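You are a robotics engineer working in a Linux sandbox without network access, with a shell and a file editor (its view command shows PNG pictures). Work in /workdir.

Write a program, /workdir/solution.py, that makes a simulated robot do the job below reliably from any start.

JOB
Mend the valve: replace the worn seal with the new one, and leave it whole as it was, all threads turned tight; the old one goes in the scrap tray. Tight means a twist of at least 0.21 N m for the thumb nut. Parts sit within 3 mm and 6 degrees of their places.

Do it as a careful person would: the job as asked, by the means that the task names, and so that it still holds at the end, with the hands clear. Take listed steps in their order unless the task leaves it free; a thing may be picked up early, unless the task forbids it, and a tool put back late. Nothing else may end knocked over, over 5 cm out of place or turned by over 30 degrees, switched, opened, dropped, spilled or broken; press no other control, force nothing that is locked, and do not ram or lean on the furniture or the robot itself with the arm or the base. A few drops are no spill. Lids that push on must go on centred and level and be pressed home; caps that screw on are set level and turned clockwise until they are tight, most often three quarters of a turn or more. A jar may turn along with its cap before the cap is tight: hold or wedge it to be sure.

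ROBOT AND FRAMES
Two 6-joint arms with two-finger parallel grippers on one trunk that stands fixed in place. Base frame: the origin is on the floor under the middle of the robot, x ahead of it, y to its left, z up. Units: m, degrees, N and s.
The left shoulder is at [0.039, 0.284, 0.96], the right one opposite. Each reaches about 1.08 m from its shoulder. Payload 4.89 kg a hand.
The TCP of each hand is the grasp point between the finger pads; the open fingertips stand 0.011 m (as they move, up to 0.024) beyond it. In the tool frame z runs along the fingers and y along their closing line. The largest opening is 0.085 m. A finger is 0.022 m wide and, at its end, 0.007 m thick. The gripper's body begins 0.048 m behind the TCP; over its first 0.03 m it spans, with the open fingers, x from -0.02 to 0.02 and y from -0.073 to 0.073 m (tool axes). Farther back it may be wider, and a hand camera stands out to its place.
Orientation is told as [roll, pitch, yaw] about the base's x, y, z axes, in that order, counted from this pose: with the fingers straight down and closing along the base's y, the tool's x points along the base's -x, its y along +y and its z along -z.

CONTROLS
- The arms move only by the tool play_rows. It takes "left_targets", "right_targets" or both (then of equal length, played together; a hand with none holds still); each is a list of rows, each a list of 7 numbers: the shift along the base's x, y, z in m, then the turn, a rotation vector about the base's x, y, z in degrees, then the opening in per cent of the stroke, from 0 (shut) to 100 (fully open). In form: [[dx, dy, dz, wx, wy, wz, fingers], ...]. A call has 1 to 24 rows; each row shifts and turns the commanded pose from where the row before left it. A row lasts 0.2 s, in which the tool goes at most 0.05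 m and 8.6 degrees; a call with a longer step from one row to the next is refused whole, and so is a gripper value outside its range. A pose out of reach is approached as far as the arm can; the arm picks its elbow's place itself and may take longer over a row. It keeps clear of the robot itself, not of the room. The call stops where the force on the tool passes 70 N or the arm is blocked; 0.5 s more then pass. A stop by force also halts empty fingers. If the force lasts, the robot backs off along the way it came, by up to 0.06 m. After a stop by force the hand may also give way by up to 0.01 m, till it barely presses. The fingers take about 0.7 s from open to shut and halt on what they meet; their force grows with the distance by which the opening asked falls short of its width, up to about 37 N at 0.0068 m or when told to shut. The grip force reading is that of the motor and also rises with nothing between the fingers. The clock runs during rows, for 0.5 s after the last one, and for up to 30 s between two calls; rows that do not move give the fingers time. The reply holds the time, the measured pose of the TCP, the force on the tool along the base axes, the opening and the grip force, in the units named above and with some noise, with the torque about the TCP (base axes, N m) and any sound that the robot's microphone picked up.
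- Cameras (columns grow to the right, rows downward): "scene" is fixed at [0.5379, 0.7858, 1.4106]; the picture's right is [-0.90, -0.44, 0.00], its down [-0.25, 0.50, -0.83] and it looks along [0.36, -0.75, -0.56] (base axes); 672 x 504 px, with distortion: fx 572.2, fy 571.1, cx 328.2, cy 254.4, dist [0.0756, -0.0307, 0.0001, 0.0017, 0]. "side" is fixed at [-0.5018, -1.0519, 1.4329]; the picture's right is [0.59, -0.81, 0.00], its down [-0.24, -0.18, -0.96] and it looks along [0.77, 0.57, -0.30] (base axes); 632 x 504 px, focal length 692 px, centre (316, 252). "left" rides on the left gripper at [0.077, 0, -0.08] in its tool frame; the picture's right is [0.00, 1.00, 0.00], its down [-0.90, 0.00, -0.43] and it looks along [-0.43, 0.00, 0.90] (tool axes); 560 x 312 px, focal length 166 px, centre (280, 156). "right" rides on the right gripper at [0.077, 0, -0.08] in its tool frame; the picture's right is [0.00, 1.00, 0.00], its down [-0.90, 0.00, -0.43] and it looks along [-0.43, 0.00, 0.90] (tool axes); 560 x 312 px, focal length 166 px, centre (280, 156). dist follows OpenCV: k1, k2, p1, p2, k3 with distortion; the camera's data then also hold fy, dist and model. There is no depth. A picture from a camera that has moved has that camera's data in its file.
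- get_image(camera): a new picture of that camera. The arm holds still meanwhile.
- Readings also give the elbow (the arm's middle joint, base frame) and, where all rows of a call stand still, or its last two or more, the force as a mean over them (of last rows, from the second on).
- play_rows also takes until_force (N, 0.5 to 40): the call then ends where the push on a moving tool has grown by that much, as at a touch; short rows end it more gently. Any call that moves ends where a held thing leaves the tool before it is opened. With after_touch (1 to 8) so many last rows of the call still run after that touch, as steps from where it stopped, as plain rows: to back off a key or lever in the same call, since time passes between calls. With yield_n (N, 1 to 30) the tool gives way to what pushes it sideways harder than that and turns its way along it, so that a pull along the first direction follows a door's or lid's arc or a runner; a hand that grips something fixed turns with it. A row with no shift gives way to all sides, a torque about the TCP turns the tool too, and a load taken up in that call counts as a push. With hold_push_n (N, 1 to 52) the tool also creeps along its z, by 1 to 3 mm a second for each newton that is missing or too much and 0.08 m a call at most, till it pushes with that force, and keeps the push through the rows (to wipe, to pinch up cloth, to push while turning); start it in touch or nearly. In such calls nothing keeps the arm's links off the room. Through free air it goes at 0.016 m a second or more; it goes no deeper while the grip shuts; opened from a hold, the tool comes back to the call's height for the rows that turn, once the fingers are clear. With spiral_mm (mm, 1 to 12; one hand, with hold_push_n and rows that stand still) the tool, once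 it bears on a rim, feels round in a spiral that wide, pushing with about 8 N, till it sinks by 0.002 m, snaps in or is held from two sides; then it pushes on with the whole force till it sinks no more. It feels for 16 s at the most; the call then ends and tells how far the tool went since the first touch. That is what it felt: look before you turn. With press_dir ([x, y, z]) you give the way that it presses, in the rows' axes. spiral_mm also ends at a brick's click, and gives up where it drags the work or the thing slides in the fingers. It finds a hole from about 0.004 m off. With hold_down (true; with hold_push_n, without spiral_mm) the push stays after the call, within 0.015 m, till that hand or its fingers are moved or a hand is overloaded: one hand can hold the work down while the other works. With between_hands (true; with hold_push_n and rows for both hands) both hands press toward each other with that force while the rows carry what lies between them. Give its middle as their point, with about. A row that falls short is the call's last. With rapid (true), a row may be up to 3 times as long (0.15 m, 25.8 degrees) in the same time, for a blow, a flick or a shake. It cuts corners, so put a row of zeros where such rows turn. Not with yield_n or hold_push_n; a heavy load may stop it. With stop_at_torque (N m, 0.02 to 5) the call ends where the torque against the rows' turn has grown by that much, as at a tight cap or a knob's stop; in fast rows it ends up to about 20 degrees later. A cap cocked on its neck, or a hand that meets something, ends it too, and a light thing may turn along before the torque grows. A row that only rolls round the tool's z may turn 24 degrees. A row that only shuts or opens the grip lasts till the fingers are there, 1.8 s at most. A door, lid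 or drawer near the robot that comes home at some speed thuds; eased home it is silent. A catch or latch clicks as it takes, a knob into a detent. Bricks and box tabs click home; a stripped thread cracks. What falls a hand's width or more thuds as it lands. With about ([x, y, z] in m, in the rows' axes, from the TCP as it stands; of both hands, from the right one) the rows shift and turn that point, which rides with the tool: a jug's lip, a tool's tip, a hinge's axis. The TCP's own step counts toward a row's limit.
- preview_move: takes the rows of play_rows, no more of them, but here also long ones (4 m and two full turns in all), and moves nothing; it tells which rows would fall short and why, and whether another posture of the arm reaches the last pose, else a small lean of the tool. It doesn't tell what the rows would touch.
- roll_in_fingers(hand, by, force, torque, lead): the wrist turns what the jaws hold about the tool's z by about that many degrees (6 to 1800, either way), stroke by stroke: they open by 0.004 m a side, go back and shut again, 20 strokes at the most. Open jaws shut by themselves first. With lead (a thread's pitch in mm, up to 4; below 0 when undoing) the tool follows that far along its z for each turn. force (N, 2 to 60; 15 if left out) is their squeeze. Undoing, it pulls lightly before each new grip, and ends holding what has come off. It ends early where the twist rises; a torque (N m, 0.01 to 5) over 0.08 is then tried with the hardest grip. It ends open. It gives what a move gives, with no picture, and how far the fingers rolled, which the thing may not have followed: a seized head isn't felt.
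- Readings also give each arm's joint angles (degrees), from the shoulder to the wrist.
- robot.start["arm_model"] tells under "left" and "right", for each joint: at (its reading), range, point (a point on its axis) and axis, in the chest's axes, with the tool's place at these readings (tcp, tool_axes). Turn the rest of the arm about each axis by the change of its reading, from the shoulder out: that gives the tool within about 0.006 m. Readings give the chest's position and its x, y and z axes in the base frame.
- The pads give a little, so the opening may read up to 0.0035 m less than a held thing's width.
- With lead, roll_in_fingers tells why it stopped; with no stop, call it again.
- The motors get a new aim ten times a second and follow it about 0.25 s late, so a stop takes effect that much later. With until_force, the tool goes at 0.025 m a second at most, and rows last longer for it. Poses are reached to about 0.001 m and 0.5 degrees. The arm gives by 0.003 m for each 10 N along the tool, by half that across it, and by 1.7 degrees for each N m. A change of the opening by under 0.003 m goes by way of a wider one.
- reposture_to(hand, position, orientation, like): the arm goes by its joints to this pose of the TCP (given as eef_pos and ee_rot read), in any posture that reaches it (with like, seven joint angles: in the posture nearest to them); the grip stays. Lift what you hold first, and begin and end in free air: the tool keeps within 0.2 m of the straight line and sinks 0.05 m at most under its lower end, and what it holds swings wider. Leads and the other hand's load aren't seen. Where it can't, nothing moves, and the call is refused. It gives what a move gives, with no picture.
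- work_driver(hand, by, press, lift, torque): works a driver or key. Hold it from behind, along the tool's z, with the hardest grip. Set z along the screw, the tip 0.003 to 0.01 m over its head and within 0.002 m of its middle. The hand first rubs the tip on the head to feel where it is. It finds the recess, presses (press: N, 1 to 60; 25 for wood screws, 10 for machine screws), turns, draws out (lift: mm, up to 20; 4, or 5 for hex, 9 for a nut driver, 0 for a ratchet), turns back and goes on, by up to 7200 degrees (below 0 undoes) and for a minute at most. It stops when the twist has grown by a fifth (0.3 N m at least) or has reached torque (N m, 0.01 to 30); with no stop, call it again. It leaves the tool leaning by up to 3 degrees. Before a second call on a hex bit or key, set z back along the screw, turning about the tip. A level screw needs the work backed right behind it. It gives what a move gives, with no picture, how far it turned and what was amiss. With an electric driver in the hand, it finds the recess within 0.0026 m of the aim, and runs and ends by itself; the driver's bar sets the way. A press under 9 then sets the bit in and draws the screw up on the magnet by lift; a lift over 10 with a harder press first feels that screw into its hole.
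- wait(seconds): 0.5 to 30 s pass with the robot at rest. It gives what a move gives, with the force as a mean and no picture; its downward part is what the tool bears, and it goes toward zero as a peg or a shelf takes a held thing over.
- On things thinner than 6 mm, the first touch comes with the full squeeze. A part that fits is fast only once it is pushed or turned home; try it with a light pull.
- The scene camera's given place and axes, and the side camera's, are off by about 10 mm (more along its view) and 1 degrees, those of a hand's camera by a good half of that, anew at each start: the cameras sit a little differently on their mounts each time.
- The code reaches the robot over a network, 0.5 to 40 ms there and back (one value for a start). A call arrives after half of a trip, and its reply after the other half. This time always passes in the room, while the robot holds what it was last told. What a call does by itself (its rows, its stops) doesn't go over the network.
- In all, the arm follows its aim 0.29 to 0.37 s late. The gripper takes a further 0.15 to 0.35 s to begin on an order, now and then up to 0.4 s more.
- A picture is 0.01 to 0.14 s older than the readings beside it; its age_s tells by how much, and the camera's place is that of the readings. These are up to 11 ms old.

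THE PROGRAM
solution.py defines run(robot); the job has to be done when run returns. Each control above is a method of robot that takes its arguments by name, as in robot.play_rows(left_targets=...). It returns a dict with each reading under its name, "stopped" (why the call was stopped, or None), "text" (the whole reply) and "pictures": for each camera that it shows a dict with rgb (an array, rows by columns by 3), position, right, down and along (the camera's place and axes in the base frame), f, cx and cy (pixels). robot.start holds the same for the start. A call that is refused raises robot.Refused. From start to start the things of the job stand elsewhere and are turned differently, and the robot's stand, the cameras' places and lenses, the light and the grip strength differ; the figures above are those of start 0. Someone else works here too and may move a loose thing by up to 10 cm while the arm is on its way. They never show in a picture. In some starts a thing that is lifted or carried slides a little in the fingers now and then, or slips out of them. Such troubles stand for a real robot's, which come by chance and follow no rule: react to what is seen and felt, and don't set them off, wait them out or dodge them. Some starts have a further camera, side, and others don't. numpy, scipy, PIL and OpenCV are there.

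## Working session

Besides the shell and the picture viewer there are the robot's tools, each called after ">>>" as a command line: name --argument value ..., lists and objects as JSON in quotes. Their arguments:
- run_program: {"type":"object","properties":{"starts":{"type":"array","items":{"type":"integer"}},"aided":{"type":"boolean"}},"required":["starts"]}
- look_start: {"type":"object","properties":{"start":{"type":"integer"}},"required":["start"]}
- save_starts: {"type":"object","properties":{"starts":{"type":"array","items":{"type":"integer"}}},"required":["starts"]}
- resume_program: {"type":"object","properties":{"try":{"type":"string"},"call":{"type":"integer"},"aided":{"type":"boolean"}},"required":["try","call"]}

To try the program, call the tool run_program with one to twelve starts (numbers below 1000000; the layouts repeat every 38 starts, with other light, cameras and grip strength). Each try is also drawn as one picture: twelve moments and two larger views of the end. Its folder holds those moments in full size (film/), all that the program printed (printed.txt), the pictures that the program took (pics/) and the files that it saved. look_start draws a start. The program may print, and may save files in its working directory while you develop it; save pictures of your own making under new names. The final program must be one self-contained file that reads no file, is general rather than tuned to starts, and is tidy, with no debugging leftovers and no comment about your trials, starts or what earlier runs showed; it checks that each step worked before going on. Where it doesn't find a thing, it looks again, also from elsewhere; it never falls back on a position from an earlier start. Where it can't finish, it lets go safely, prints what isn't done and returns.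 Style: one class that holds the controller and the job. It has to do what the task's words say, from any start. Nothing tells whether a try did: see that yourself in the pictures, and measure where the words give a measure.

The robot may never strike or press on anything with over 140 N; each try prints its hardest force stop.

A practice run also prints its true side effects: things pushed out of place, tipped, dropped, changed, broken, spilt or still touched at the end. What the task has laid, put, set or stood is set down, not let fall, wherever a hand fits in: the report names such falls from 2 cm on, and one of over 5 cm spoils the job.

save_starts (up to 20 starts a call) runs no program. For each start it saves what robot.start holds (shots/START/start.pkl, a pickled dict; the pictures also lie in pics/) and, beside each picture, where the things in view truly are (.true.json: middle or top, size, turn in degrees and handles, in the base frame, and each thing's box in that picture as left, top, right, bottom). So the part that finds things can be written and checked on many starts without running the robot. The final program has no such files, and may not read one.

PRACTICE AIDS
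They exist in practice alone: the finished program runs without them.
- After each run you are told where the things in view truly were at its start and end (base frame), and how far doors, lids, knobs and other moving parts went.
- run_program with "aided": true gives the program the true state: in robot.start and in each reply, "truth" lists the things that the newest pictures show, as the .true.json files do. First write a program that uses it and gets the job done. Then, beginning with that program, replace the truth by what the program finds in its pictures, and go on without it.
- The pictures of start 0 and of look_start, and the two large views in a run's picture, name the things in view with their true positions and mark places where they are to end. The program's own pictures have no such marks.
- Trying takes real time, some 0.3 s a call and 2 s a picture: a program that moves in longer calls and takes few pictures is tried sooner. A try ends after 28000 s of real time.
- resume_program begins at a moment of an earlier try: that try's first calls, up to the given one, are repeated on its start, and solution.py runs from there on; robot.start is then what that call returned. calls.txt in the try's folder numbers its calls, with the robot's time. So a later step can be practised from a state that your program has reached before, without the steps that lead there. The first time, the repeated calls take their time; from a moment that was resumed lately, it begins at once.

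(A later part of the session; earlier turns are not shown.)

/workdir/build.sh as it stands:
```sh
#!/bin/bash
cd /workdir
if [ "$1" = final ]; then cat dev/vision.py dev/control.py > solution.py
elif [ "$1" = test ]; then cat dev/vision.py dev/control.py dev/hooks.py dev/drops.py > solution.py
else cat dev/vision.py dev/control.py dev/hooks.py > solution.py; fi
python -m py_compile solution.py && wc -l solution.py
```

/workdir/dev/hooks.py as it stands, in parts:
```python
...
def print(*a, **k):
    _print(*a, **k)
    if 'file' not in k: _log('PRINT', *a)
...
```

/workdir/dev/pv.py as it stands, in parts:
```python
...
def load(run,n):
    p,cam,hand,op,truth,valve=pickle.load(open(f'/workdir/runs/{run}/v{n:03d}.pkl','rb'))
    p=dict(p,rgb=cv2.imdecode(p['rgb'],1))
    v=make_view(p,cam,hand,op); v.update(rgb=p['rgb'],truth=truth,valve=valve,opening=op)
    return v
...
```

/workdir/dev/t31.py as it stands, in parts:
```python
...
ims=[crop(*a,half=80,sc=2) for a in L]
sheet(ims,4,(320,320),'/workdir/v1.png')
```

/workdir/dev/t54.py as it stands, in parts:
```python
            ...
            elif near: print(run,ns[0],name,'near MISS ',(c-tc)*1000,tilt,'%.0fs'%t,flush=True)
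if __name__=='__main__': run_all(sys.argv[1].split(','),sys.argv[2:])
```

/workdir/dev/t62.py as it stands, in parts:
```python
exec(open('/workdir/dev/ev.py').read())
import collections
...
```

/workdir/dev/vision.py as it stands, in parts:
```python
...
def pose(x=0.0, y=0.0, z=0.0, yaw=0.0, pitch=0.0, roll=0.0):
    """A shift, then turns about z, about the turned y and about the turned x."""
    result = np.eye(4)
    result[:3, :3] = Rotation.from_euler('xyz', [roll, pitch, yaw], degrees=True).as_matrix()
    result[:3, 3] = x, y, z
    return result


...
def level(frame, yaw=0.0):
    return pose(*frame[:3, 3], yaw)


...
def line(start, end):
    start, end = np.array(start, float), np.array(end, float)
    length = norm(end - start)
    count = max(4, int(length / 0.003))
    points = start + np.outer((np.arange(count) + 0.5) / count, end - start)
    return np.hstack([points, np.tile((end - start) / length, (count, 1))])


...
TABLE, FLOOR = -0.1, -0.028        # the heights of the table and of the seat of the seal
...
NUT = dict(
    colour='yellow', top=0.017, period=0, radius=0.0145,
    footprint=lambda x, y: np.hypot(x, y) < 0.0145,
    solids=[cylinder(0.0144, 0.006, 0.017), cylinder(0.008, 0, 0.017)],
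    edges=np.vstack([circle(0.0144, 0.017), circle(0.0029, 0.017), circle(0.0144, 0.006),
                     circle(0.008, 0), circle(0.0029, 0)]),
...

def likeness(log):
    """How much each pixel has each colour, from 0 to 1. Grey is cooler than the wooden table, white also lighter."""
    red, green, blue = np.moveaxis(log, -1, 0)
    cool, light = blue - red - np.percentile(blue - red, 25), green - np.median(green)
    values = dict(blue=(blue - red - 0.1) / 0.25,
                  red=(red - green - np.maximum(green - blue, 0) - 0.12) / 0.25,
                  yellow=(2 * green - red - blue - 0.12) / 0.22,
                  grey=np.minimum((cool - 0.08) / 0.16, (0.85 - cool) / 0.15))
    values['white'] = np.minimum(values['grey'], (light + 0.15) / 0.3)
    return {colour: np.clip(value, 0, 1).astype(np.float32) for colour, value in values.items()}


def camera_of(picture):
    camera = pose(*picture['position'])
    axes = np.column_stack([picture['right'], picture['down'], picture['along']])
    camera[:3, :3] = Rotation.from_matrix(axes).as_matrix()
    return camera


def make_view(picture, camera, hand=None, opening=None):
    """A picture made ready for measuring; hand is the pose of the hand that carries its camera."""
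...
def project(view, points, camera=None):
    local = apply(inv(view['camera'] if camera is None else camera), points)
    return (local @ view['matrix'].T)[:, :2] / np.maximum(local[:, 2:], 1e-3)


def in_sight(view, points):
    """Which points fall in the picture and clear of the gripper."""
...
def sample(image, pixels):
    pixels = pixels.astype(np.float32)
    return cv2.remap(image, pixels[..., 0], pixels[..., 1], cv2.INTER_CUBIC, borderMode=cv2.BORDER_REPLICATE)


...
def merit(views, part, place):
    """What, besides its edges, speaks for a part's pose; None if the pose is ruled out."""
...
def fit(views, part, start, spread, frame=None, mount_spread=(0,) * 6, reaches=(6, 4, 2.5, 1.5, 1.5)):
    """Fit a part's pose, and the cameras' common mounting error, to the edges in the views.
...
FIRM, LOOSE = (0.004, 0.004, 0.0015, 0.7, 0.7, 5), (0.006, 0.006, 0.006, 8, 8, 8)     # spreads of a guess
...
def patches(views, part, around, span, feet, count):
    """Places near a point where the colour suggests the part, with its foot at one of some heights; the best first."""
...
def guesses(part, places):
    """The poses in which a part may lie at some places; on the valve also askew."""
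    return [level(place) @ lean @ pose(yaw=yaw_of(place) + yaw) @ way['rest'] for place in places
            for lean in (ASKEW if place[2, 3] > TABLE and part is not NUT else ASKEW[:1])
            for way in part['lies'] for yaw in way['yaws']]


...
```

```bash
cd /workdir && cat > dev/pp.py <<'EOF'
import sys,glob,cv2,numpy as np,json
run=sys.argv[1]; a,b=int(sys.argv[2]),int(sys.argv[3]); sc=float(sys.argv[4]) if len(sys.argv)>4 else 1.0
ims=[]
for f in sorted(glob.glob(f'/workdir/runs/{run}/pics/*.png')):
    n=int(f.split('/')[-1].split('_')[0])
    if a<=n<=b:
        im=cv2.imread(f); im=cv2.resize(((im/255.)**.7*255).astype('uint8'),None,fx=sc,fy=sc,interpolation=cv2.INTER_CUBIC)
        j=json.load(open(f[:-3]+'json')); cv2.putText(im,f.split('/')[-1][:-4]+' '+str(np.round(j['position'],3)),(4,14),0,.45,(0,255,0),1); ims.append(im)
c=int(1800//ims[0].shape[1]); ims+=[ims[0]*0]*(-len(ims)%c)
cv2.imwrite('/workdir/v1.png',np.vstack([np.hstack(ims[i:i+c]) for i in range(0,len(ims),c)]))
EOF
python dev/pp.py 028_start147 575 700
```

```text
(no output)
```

View /workdir/v1.png

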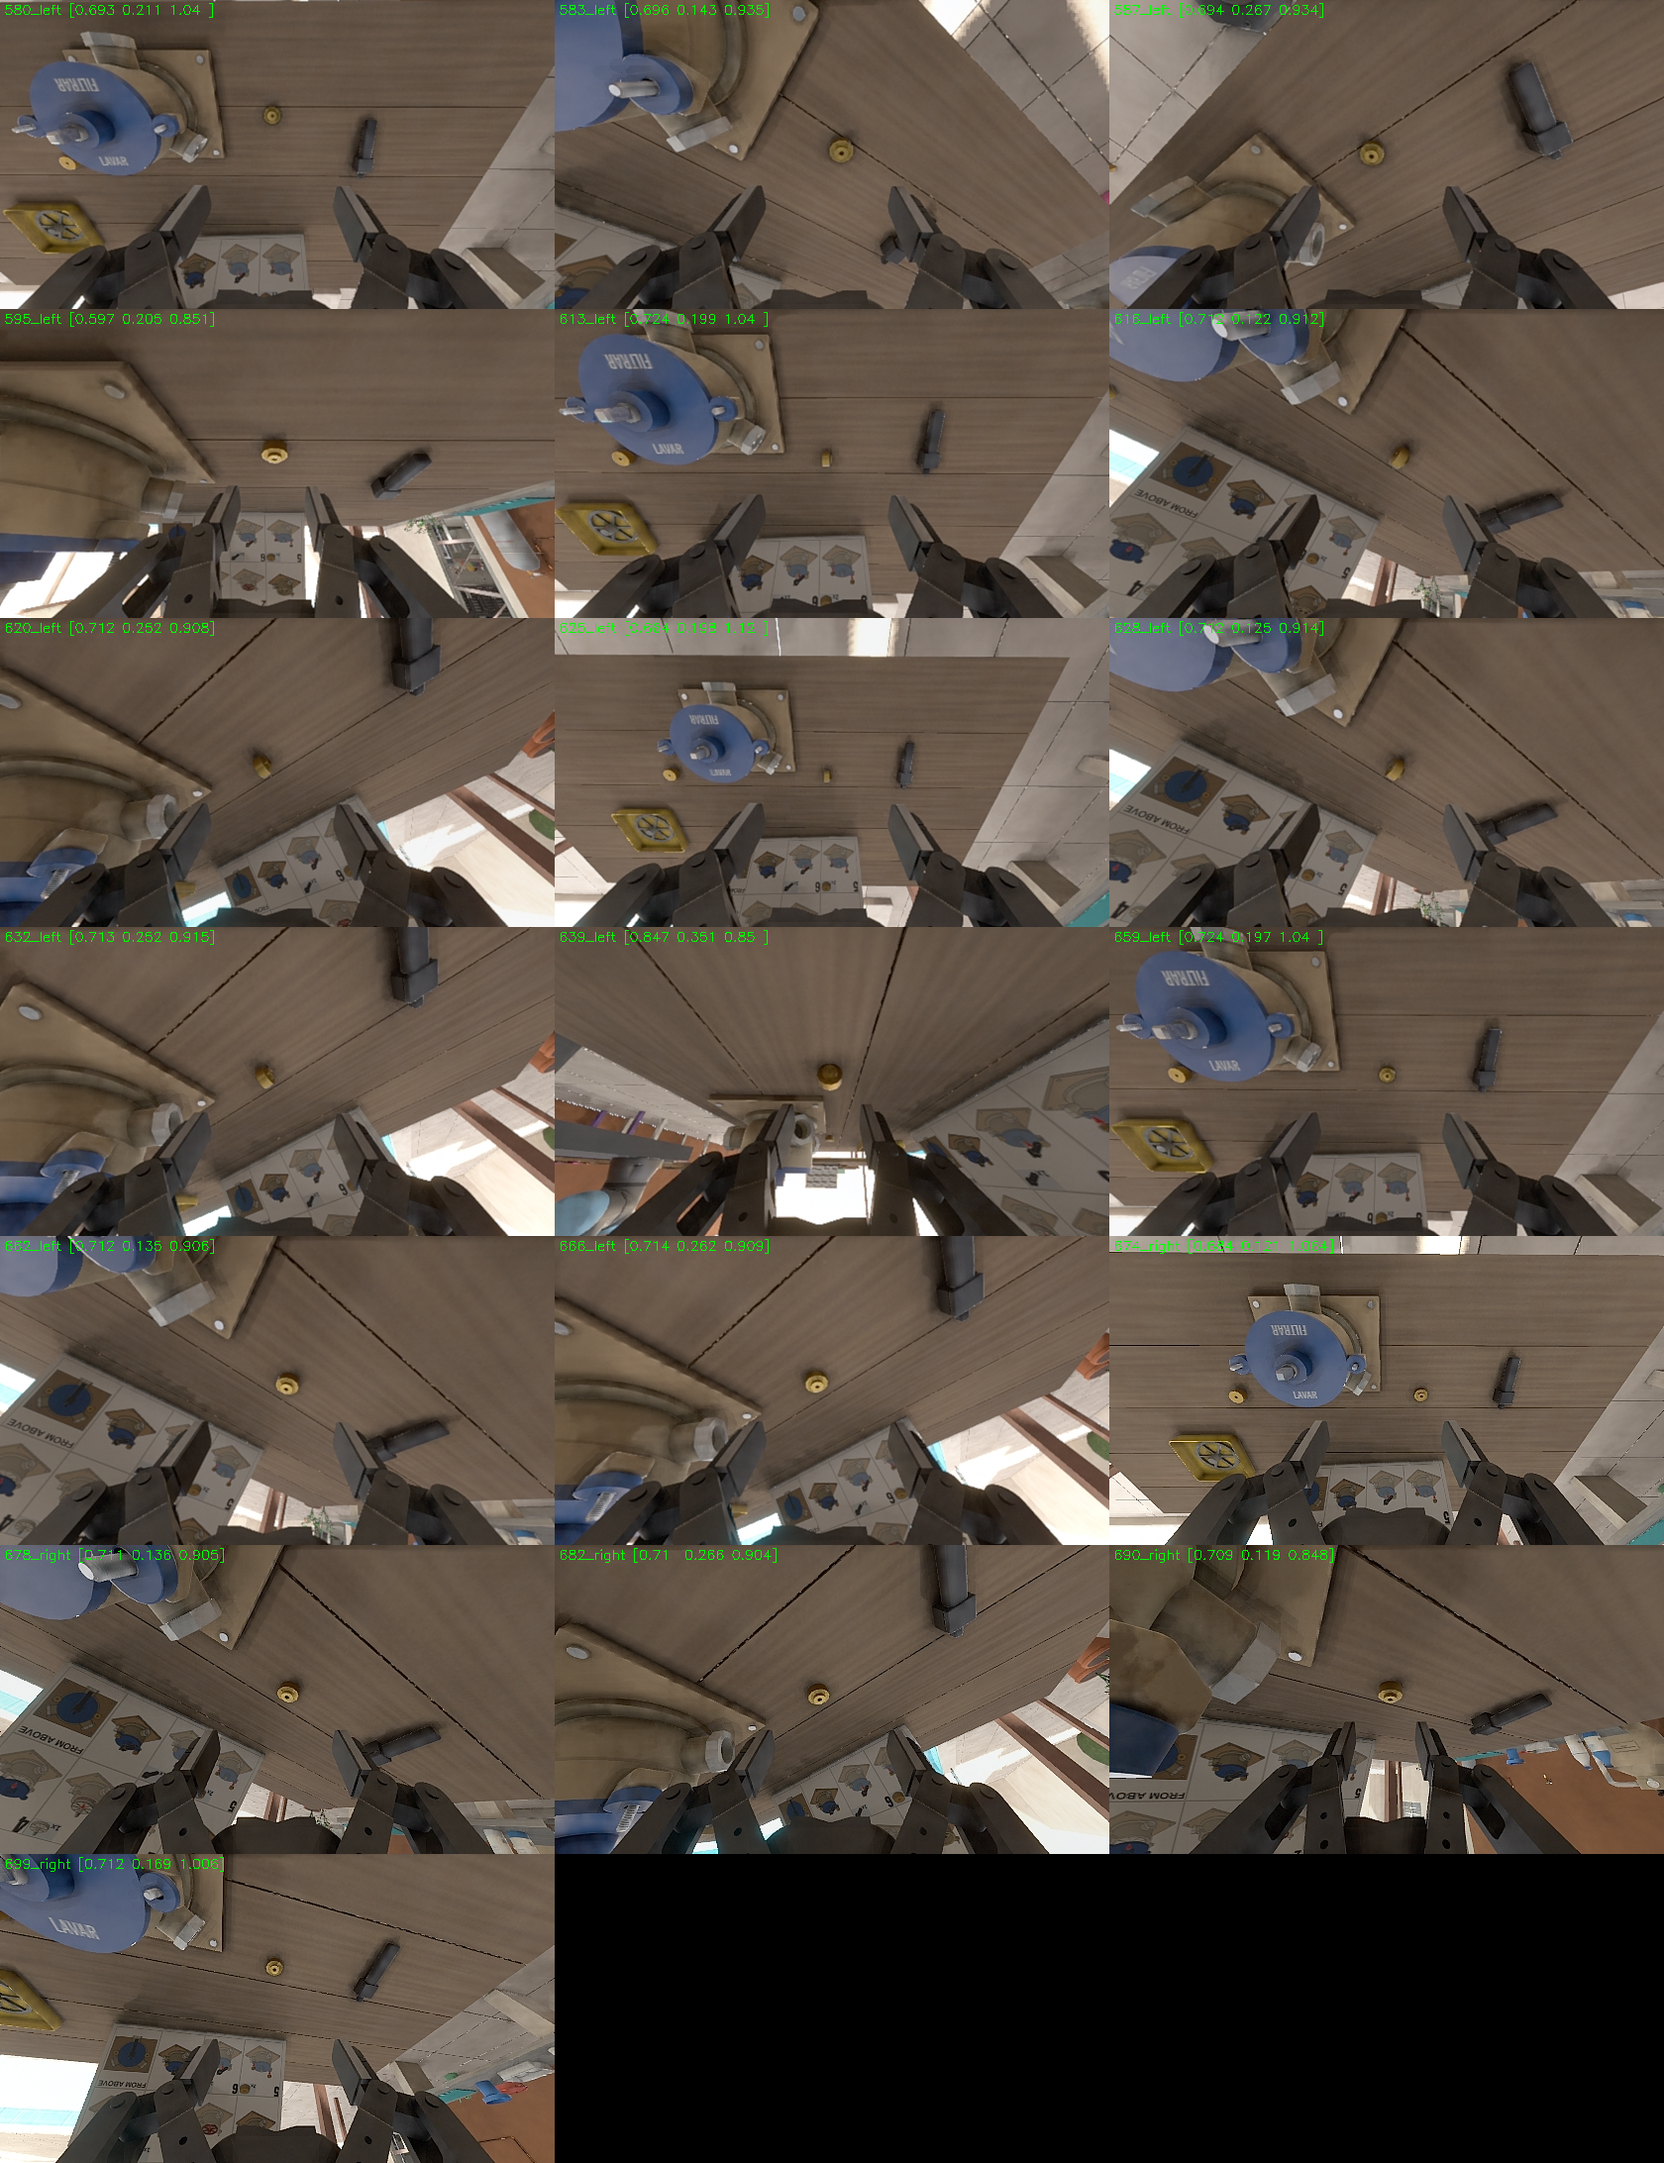

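```bash
cd /workdir && ./build.sh
```

```text
1520 solution.py
```

>>> run_program --starts '[147,151]' --aided true

```text
start 147: the program ran to its end; ended at 1057 s after 660 calls; force stops 0; side effects: none; picture: runs/029_start147/film.png
truly, at the start (base frame, m): new seal middle [0.798, 0.285, 0.75], turned 32.0 degrees; valve rotor middle [0.75, 0.0, 0.855], turned -90.0 degrees; valve cover middle [0.75, 0.0, 0.854], turned -90.0 degrees; valve handle middle [0.722, 0.0, 0.886], turned -90.0 degrees; thumb nut middle [0.75, 0.08, 0.857], turned -90.0 degrees; thumb nut middle [0.75, -0.08, 0.857], turned -90.0 degrees; scrap tray top [1.04, -0.33, 0.744], turned -90.0 degrees
truly, at the end (base frame, m): new seal middle [0.75, 0.0, 0.822], turned 31.0 degrees; valve cover middle [0.75, 0.0, 0.854], turned -90.0 degrees; valve handle middle [0.722, 0.0, 0.886], turned -90.0 degrees; thumb nut middle [0.75, 0.08, 0.857], turned 59.0 degrees; thumb nut middle [0.75, -0.08, 0.857], turned -164.0 degrees; worn seal middle [1.034, -0.33, 0.754], turned -90.0 degrees; scrap tray top [1.041, -0.33, 0.744], turned -90.0 degrees
Trouble: the cover has slipped out of the fingers.
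The valve is mended.
time 1056.6 pictures 58

start 151: the program ran to its end; ended at 1167 s after 729 calls; force stops 0; side effects: none; picture: runs/029_start151/film.png
truly, at the start (base frame, m): new seal middle [0.696, 0.225, 0.75], turned 143.0 degrees; valve cover middle [0.75, 0.0, 0.854], turned -90.0 degrees; valve handle middle [0.722, 0.0, 0.886], turned -90.0 degrees; thumb nut middle [0.75, 0.08, 0.857], turned -90.0 degrees; thumb nut middle [0.75, -0.08, 0.857], turned -90.0 degrees; scrap tray top [1.04, -0.33, 0.744], turned -90.0 degrees
truly, at the end (base frame, m): new seal middle [0.75, -0.001, 0.822], turned 150.0 degrees; valve cover middle [0.75, -0.002, 0.854], turned -90.0 degrees; valve handle middle [0.722, -0.001, 0.886], turned -90.0 degrees; thumb nut middle [0.75, 0.08, 0.857], turned -132.0 degrees; thumb nut middle [0.75, -0.08, 0.857], turned 15.0 degrees; worn seal middle [1.034, -0.33, 0.754], turned -90.0 degrees; scrap tray top [1.041, -0.33, 0.744], turned -90.0 degrees
Trouble: the left nut has slipped out of the fingers.
The valve is mended.
time 1167.2 pictures 74
```

```bash
cd /workdir && ls runs/028_start151/pics/*.png | sed 's/.*\///; s/.png//' | tr '\n' ' '; grep get_image runs/028_start151/calls.txt | awk '{printf "%s@%s ",$1,$2}'; echo; grep -E "calibrate" runs/029_start147/log.txt runs/029_start151/log.txt | cut -c1-200; grep -E "plan|note left|PRINT" runs/029_start151/log.txt | grep -E "left nut|PRINT" | cut -c1-200
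```

```text
000_left 000_right 000_scene 000_side 004_right 006_right 010_right 012_right 015_right 017_right 020_right 022_right 029_left 032_left 035_left 038_left 041_left 043_left 045_left 048_left 053_right 061_left 079_left 085_left 093_right 161_right 166_right 176_left 231_left 237_left 246_right 257_right 262_right 269_right 279_right 285_right 289_right 297_right 313_right 318_right 322_right 330_left 341_left 356_left 365_right 379_right 390_right 396_right 412_right 415_right 419_right 427_right 436_right 453_right 461_left 470_left 474_left 478_left 485_left 491_left 494_left 499_left 506_left 513_left 516_left 520_left 528_left 536_left 539_left 543_left 550_left 563_left 572_left 634_left 643_right 654_right 663_right 727_right 747_left 760_left 772_left 3@11.9 5@14.6 8@18.8 10@22.1 12@25.3 14@29.4 16@31.6 18@34.1 23@44.8 26@48.8 28@52.3 31@56.4 33@60.5 35@62.7 37@65.3 39@68.4 43@77.4 50@87.4 64@107.4 69@114.4 76@123.3 132@234.9 137@241.7 146@252.4 195@356.2 200@363.2 209@374.6 219@393.0 224@400.0 230@406.1 240@421.8 245@428.9 249@432.8 257@438.3 272@458.3 277@465.6 281@470.4 288@478.8 299@493.1 313@510.2 322@522.5 335@538.3 346@551.1 352@557.3 367@577.7 370@581.5 374@586.7 381@621.7 390@634.5 406@654.0 414@666.4 423@679.0 426@688.6 430@694.4 437@702.5 443@711.1 446@718.7 450@724.6 457@732.4 464@742.0 467@749.9 471@755.7 478@763.4 486@774.6 489@782.4 493@788.2 500@796.2 512@812.8 521@822.7 581@935.3 589@945.4 600@959.1 609@968.4 671@1078.9 690@1105.3 703@1121.8 715@1134.8 
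runs/029_start147/log.txt:   33.7  calibrate right [750.   -0.3 839.6   0.    0.   -0.1] mount [-80.4   0.   86.9 113.  113.2  26.2] [(0.91, -1), 1]
runs/029_start147/log.txt:   63.2  calibrate left [750.2  -0.3 839.8   0.    0.   -0.1] mount [-73.7   4.   78.3 112.9 113.2  25.1] [(0.85, -1), 1]
runs/029_start151/log.txt:   33.9  calibrate right [750.1  -0.4 839.8   0.    0.    0.1] mount [-67.3  -0.7  76.6 112.9 113.3  25. ] [(0.89, -1), 1]
runs/029_start151/log.txt:   63.6  calibrate left [750.2  -0.3 839.5   0.    0.   -0.1] mount [-71.9   4.8  68.1 113.  112.9  24.9] [(0.86, -1), 1]
  242.7    plan left nut  GOAL grasp [ 0. 80. 36.  0.  0.  0.] end [ 100.  200. -100.    0.    0.    0.] hand [100. 200. -73.   0.   0.   0.]
  248.0    note left nut   [-0.2 80.4  9.   0.   0.   0. ] truth yaw 0 tilt 0 err [ 0.   0.  -0.5] snap
  347.9  PRINT Trouble: the left nut has slipped out of the fingers.
  366.1     note left nut   [  32.3  216.8  -86.5 -110.7  -29.2 -110.7] truth centre [ 39.5 221.4 -86.5] yaw 210 tilt 90 snap
  366.1    plan left nut  OTHER grasp [  42.3  222.4  -75.5   -0.    -0.  -150.5] end [100.  200.  -85.6   0.  -90.    0. ] hand [ 88.5 200.  -74.6   0.    0.    0. ]
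  375.2    note left nut   [  32.7  216.6  -86.5 -109.9  -30.3 -109.9] truth centre [ 39.5 221.4 -86.5] yaw 210 tilt 90 snap
  419.3     note left nut   [ 76.7 199.2 -86.5 126.8  -1.1 126.8] truth centre [ 91.5 199.5 -86.5] yaw -1 tilt 90 snap
  419.3    plan left nut  OTHER grasp [ 88.2 199.  -75.5   0.    0.   -1. ] end [100.  200.  -85.6  23.5 -87.8  23.5] hand [  90.   194.2  -74.6   -0.    -0.  -150. ]
  426.9    note left nut   [  76.7  199.4  -86.5 -127.2   -0.2 -127.2] truth centre [ 91.5 199.5 -86.5] yaw -1 tilt 90 snap
  471.0     note left nut   [  81.1  191.6  -89.5  -97.8  -32.  -113.7] truth centre [ 86.5 194.5 -86.5] yaw 210 tilt 90 FREE
  471.0    plan left nut  OTHER grasp [  93.1  200.4  -74.1   -8.1   -3.2 -144.1] end [100.  200.  -85.6   0.  -90.    0. ] hand [ 83.1 200.  -72.5   0.  -15.    0. ]
  480.4    note left nut   [  79.1  189.2  -89.2  -98.3  -31.5 -114.2] truth centre [ 86.5 194.5 -86.5] yaw 210 tilt 90 FREE
  520.7     note left nut   [101.4 199.4 -86.5   1.1 -90.    1.1] truth centre [ 92.5 199.5 -86.5] yaw 1 tilt 90 snap
  520.7    plan left nut  OTHER grasp [ 77.9 198.9 -73.4   0.4 -35.    1.3] end [ 100.  200. -100.    0.    0.   90.] hand [100.  213.1 -76.5 -42.9  42.9  82.4]
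  528.6    note left nut   [101.6 199.6 -86.5   0.6 -90.    0.6] truth centre [ 92.5 199.5 -86.5] yaw 1 tilt 90 snap
  575.4     note left nut   [ 100.2  199.4 -100.     0.     0.     0.1] truth yaw 22 tilt 0 err [ 0.7 -0.1 -0.5] snap
  815.1    plan left nut  GOAL grasp [100.2 199.4 -73.    0.    0.   -0. ] end [ 0.  80.  15.2  0.   0.   0. ] hand [ 0.  80.  42.2  0.   0.   0. ]
  821.7    note left nut   [  99.9  199.6 -100.     0.     0.    -0. ] truth yaw 22 tilt 0 err [ 0.3  0.1 -0.5] snap
  845.4   note left nut   [ 0.3 80.  15.1  0.   0.   0. ] truth yaw 23 tilt 0 err [ 0.6 -0.3 -0.4] FREE
  960.2   note left nut   [-0.2 80.3  9.   0.   0.   0. ] truth yaw -42 tilt 0 err [ 0.1 -0.  -0.5] snap
 1167.2  PRINT The valve is mended.
 1167.2  PRINT time 1167.2 pictures 74
```

```bash
cd /workdir && python dev/pp.py 028_start151 461 563
```

```text
(no output)
```

View /workdir/v1.png

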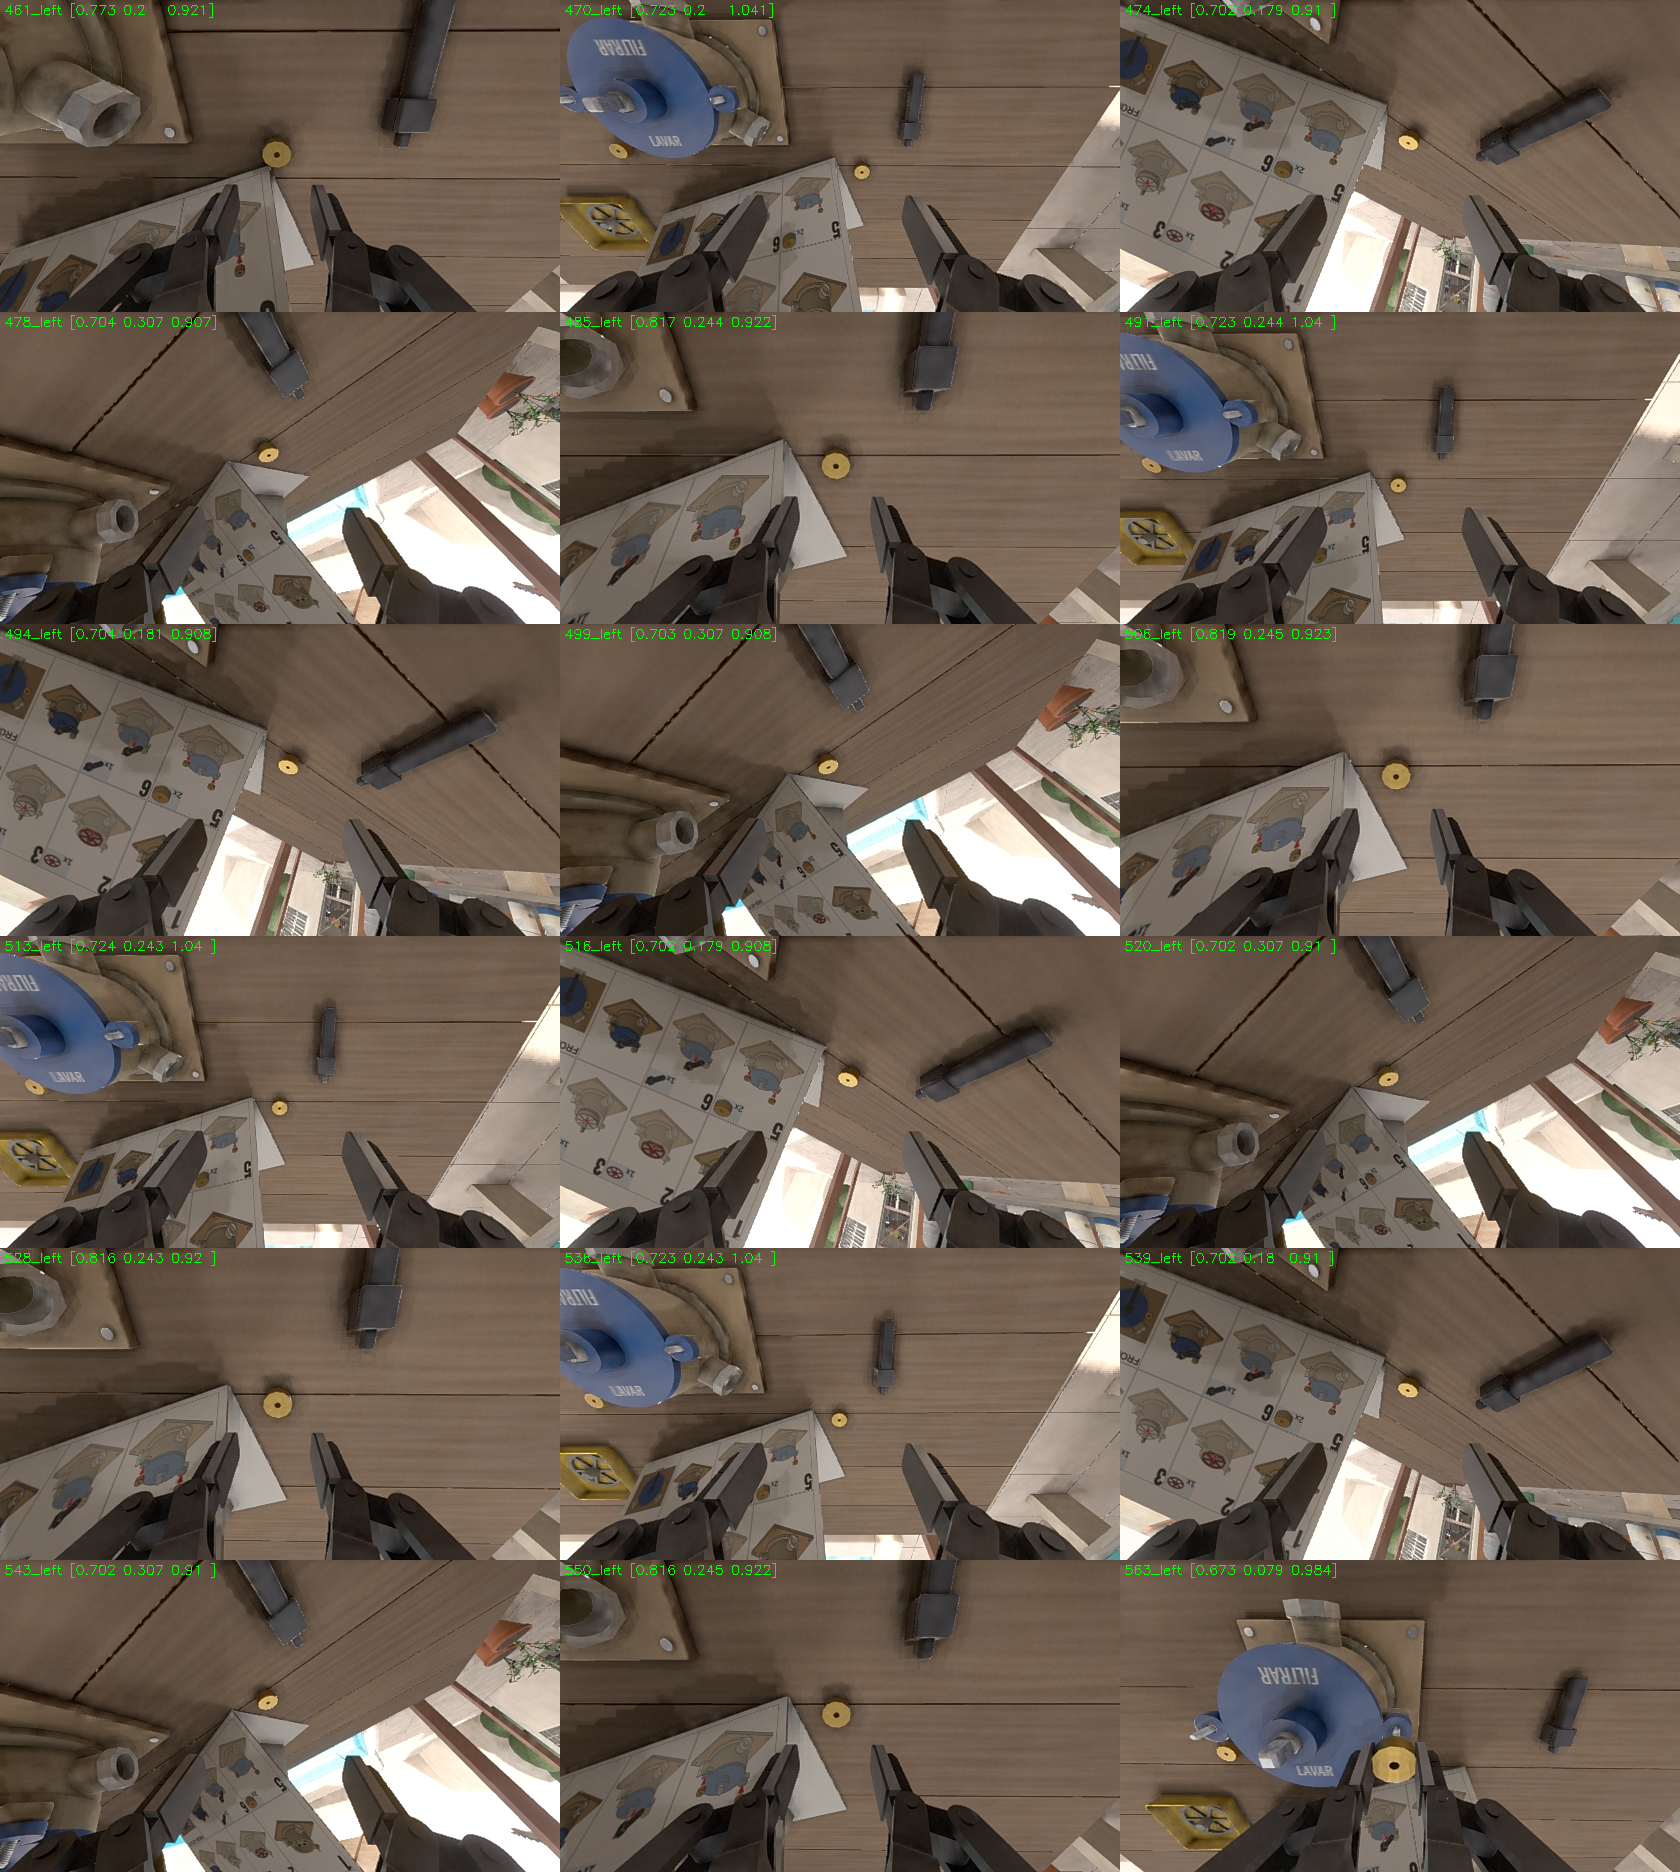

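```bash
cd /workdir
cat > dev/t63.py <<'EOF'
exec(open('/workdir/dev/ev.py').read())
import json
np.set_printoptions(precision=1,suppress=True,linewidth=200)
def six(T): return np.r_[T[:3,3]*1000,Rotation.from_matrix(T[:3,:3]).as_rotvec(degrees=True)]
def loadf(run,name,ref):
    """picture of a final run, with the calibration of a dev run of the same start"""
    side=name.split('_')[1]
    for n in range(20,60):
        p,cam,hand,op,truth,valve=pickle.load(open(f'/workdir/runs/{ref}/v{n:03d}.pkl','rb'))
        if (side=='left')==(p['position'][1]>valve[1,3]+.1) and abs(p['position'][1]-valve[1,3])>.1: break
    fix=inv(camera_of(p))@valve@cam; tohand=inv(cam)@hand
    j=json.load(open(f'/workdir/runs/{run}/pics/{name}.json')); j['rgb']=cv2.imread(f'/workdir/runs/{run}/pics/{name}.png')[...,::-1].copy()
    c=inv(valve)@camera_of(j)@fix
    v=make_view(j,c,c@tohand,.085); v['rgb']=j['rgb']; return v
if __name__=='__main__':
  for names in (['613_left'],['616_left','620_left'],['628_left','632_left'],['639_left']):
    V=[loadf('028_start147',n,'029_start147') for n in names]
    P=patches(V,NUT,(.1,.2),.05,[TABLE],1); print(names,[six(p)[:3] for p in P])
    R=[]
    for g in guesses(NUT,P):
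        p,_,s=fit(V,NUT,g,LOOSE,frame=level(g)); m=merit(V,NUT,p)
        R.append((s+(m or 0),s,m,p))
    for t,s,m,p in sorted(R,key=lambda r:-r[0])[:5]: print('   %.2f s %.2f m %s'%(t,s,m and round(m,2)),'disc',(p@pose(z=.0115))[:3,3]*1000,'axis',p[:3,2].round(2))
  ims=[]
  for n in ('613_left','616_left','620_left','628_left','632_left','639_left'):
    v=loadf('028_start147',n,'029_start147'); u=project(v,np.array([[.1,.197,-.087]]))[0].astype(int)
    ims.append(np.vstack([cv2.resize(x[u[1]-24:u[1]+24,u[0]-24:u[0]+24],None,fx=6,fy=6,interpolation=cv2.INTER_CUBIC) for x in (((v['rgb'][...,::-1]/255)**.6*255).astype('uint8'),cv2.cvtColor((v['likeness']['yellow']*255).astype('uint8'),cv2.COLOR_GRAY2BGR))]))
  cv2.imwrite('/workdir/v1.png',np.hstack(ims))
EOF
python dev/t63.py; cat dev/drops.py
```

```text
['613_left'] [array([  97.6,  188. , -100. ])]
   2.19 s 0.76 m 1.43 disc [ 98.  188.4 -83.6] axis [-0.1 -1.   0.1]
   2.12 s 0.65 m 1.46 disc [ 99.6 187.6 -86. ] axis [-0.3 -1.   0. ]
   1.92 s 0.74 m 1.18 disc [ 98.9 189.9 -86.1] axis [ 0.  1. -0.]
   1.78 s 0.55 m 1.23 disc [ 99.7 189.4 -87.8] axis [-0.2  1.  -0. ]
   1.77 s 0.47 m 1.3 disc [ 98.9 192.1 -86.4] axis [0.4 0.9 0. ]
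['616_left', '620_left'] [array([  97.6,  189.6, -100. ])]
   1.91 s 0.57 m 1.34 disc [101.6 189.4 -87.2] axis [ 0.  1. -0.]
   1.85 s 0.49 m 1.36 disc [101.2 189.3 -88.2] axis [ 0.6  0.8 -0.1]
   1.80 s 0.48 m 1.32 disc [ 93.5 191.2 -81.4] axis [-0.4  0.9  0.1]
   1.79 s 0.47 m 1.32 disc [ 99.7 189.6 -86.5] axis [ 0.9 -0.5  0.1]
   1.76 s 0.47 m 1.28 disc [100.1 187.9 -86.4] axis [-0.9 -0.5  0. ]
['628_left', '632_left'] [array([  98.4,  189.6, -100. ])]
   1.94 s 0.59 m 1.35 disc [100.8 190.  -88.2] axis [-0.  1. -0.]
   1.85 s 0.56 m 1.29 disc [ 98.3 190.7 -86.8] axis [ 0.5  0.9 -0.1]
   1.85 s 0.57 m 1.28 disc [ 93.6 191.2 -80.7] axis [-0.4  0.9  0.1]
   1.78 s 0.55 m 1.23 disc [ 99.2 190.9 -85.6] axis [-0.9  0.5  0.1]
   1.76 s 0.53 m 1.23 disc [102.2 189.  -88.7] axis [-0.9 -0.5  0.1]
['639_left'] [array([ 100.8,  194.4, -100. ])]
   2.08 s 0.73 m 1.34 disc [100.5 189.5 -87.1] axis [ 0.   1.  -0.1]
   2.06 s 0.71 m 1.34 disc [100.5 188.9 -87.3] axis [ 0. -1.  0.]
   1.96 s 0.64 m 1.32 disc [101.6 192.7 -85.2] axis [0.6 0.8 0. ]
   1.94 s 0.53 m 1.41 disc [100.5 193.2 -84.4] axis [-0.8  0.6  0.1]
   1.94 s 0.51 m 1.43 disc [101.1 193.5 -84.5] axis [0.8 0.5 0.1]


# ================= my own drop tests =================
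def _drop(m, name, rng, kind):
    item = m.items[name]; part = item['part']
    m.recover(); m.use(item['side']); sign = OUTWARD[m.side]
    if not item['sure']: m.find(item)
    m.pick(item, m.parking(item) @ part['lies'][0]['rest'])
    now = m.hand() @ item['held']
    if kind == 'near':      # over the valve's edge, as on the way to or from the table
        at = pose(rng.uniform(-.005, .005), sign * rng.uniform(*_SPAN[name]), _HIGH[name]) @ item['home'] @ pose(*-item['home'][:3, 3])
        at[:3, 3] = rng.uniform(-.005, .005), sign * rng.uniform(*_SPAN[name]), _HIGH[name]
    else:                   # tipped, over the table
        hand = pose(0.0, sign * .3, TABLE + rng.uniform(.075, .11), rng.uniform(-50, 50))
        hand = hand @ (pose(roll=rng.choice([-1, 1]) * rng.uniform(45, 62)) if name == 'handle' else pose(yaw=-sign * -90, pitch=rng.uniform(45, 62)))
        at = hand @ item['held']
    m.travel(at @ inv(item['held']), .075 + (m.hand() - now)[2, 3] + .01)
    item['place'], item['held'], item['sure'] = m.hand() @ item['held'], None, False
    _log('DROP', name, kind, _six(item['place']))
    m.gape(m.opening() + .03); m.back_off()
_SPAN = {'handle': (.02, .16), 'right nut': (.09, .16), 'left nut': (.09, .16), 'cover': (.06, .15), 'rotor': (.05, .14), 'worn seal': (.05, .14), 'new seal': (.05, .14)}
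_HIGH = {'handle': .069, 'right nut': .041, 'left nut': .041, 'cover': .069, 'rotor': .041, 'worn seal': .041, 'new seal': .041}
def _try(m, name, rng, kind, step, *a):
    try: _drop(m, name, rng, kind)
    except (RuntimeError, m.robot.Refused) as e: _log('DROP FAILED', e)
    ok = m.attempt(step, *a); _log('RESULT', name, kind, ok); return ok
def _job(m):
    seed = int(abs(m.robot.start['left_eef_pos'][0]) * 1e4); rng = np.random.default_rng(seed)
    for s in [(m.find_valve,), (m.calibrate_both,), (m.survey,)]: m.attempt(*s)
    V = tuple(np.round(m.valve['right'][:2, 3] / .05).astype(int).tolist()); test = _PLAN.get(V, _PLAN['other']); _log('TEST', V, test)
    def to_stud(name):
        item = m.items[name]; home = item['home']
        m.bring(item, raised(home, THREAD), m.insert, lambda place: sideways(place, home) < 0.003 and m.sits(item, place, raised(home, THREAD / 2), 0.007))
    if test == 'handle':
        for kind in ['tip', 'near', 'tip', 'near', 'near', 'tip', 'near', 'near']:
            if not _try(m, 'handle', rng, kind, m.put_in, 'handle'): return
        return
    for n in ('handle', 'right nut'): m.attempt(m.take_off, n)
    if test == 'nut':
        for kind in ['tip', 'near', 'tip', 'near', 'near', 'tip', 'near', 'near', 'near']:
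            if not _try(m, 'right nut', rng, kind, to_stud, 'right nut'): return
        return
    m.attempt(m.take_off, 'left nut')
    for k in range(2 * (seed % 2)):
        if not _try(m, 'cover', rng, 'near', m.put_in, 'cover'): return
    m.attempt(m.take_off, 'cover')
    for k in range(2 * (seed % 3 > 0)):
        if not _try(m, 'rotor', rng, 'near', m.put_in, 'rotor'): return
    m.attempt(m.take_off, 'rotor')
    if not _try(m, 'worn seal', rng, 'near', m.scrap): return
    for k in range(2):
        if not _try(m, 'new seal', rng, 'near', m.put_in, 'new seal'): return
_PLAN = {(15, -1): 'handle', 'other': 'big'}
```

View /workdir/v1.png

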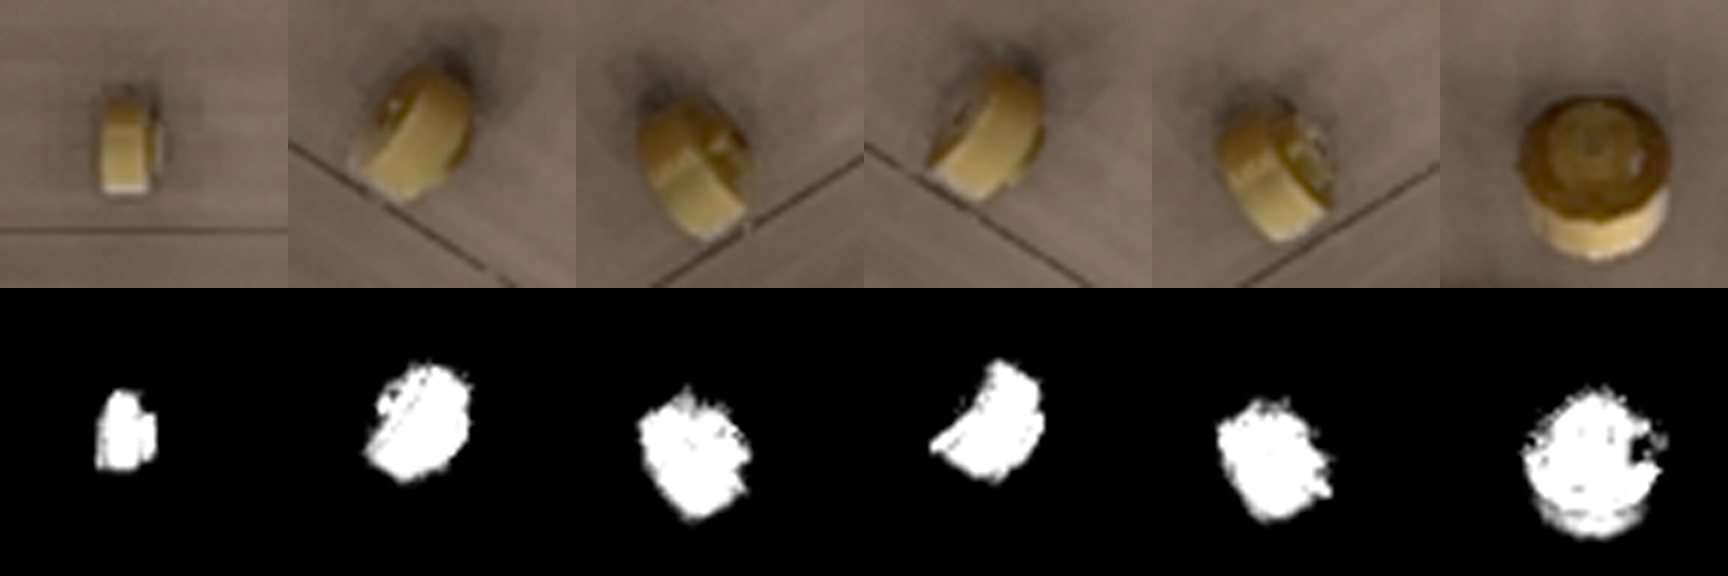

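```bash
cd /workdir && cat > dev/t64.py <<'EOF'
exec(open('/workdir/dev/ev.py').read())
runs={}
for d in sorted(glob.glob('/workdir/runs/0[12][0-9]_start*')):
    r=d.split('/')[-1]
    if int(r[:3])>=22 and glob.glob(d+'/v010.pkl') or int(r[:3])==18: runs[int(r.split('start')[1])%38]=r
print(len(runs),sorted(set(range(38))-set(runs)))
pickle.dump(runs,open('/workdir/layouts.pkl','wb'))
xs=np.arange(.45,-.18,-.003); ys=np.arange(.6,-.6,-.003); X,Y=np.meshgrid(xs,ys,indexing='ij')
P=np.column_stack([X.ravel(),Y.ravel(),np.full(X.size,TABLE)]); ims=[]
for k,r in sorted(runs.items()):
    acc=np.zeros((*X.shape,3)); W=np.zeros(X.shape)
    for n in (2,3,5):
        v=load(r,n); ok=in_sight(v,P).reshape(X.shape)&(W==0)
        acc[ok]=sample(v['rgb'],project(v,P).reshape(*X.shape,2))[ok]; W+=ok
    im=((acc/255)**.6*255).astype('uint8')[...,::-1].copy()
    for x in (.1,.2): cv2.line(im,(0,int((.45-x)/.003)),(400,int((.45-x)/.003)),(0,255,0),1)
    for y in (-.2,.2): cv2.line(im,(int((.6-y)/.003),60),(int((.6-y)/.003),200),(0,255,0),1)
    cv2.putText(im,str(k),(2,14),0,.5,(0,255,255),2); ims.append(im[:,30:-30])
ims+=[ims[0]*0]*(-len(ims)%5)
cv2.imwrite('/workdir/v1.png',np.vstack([np.hstack(ims[i:i+5]) for i in range(0,len(ims),5)]))
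EOF
python dev/t64.py; awk '$4=="preview_move"{c++; t=$2; next} c{if(c>4)print "previews",c,"at",t; c=0}' runs/028_start147/calls.txt
```

```text
36 [27, 30]
```

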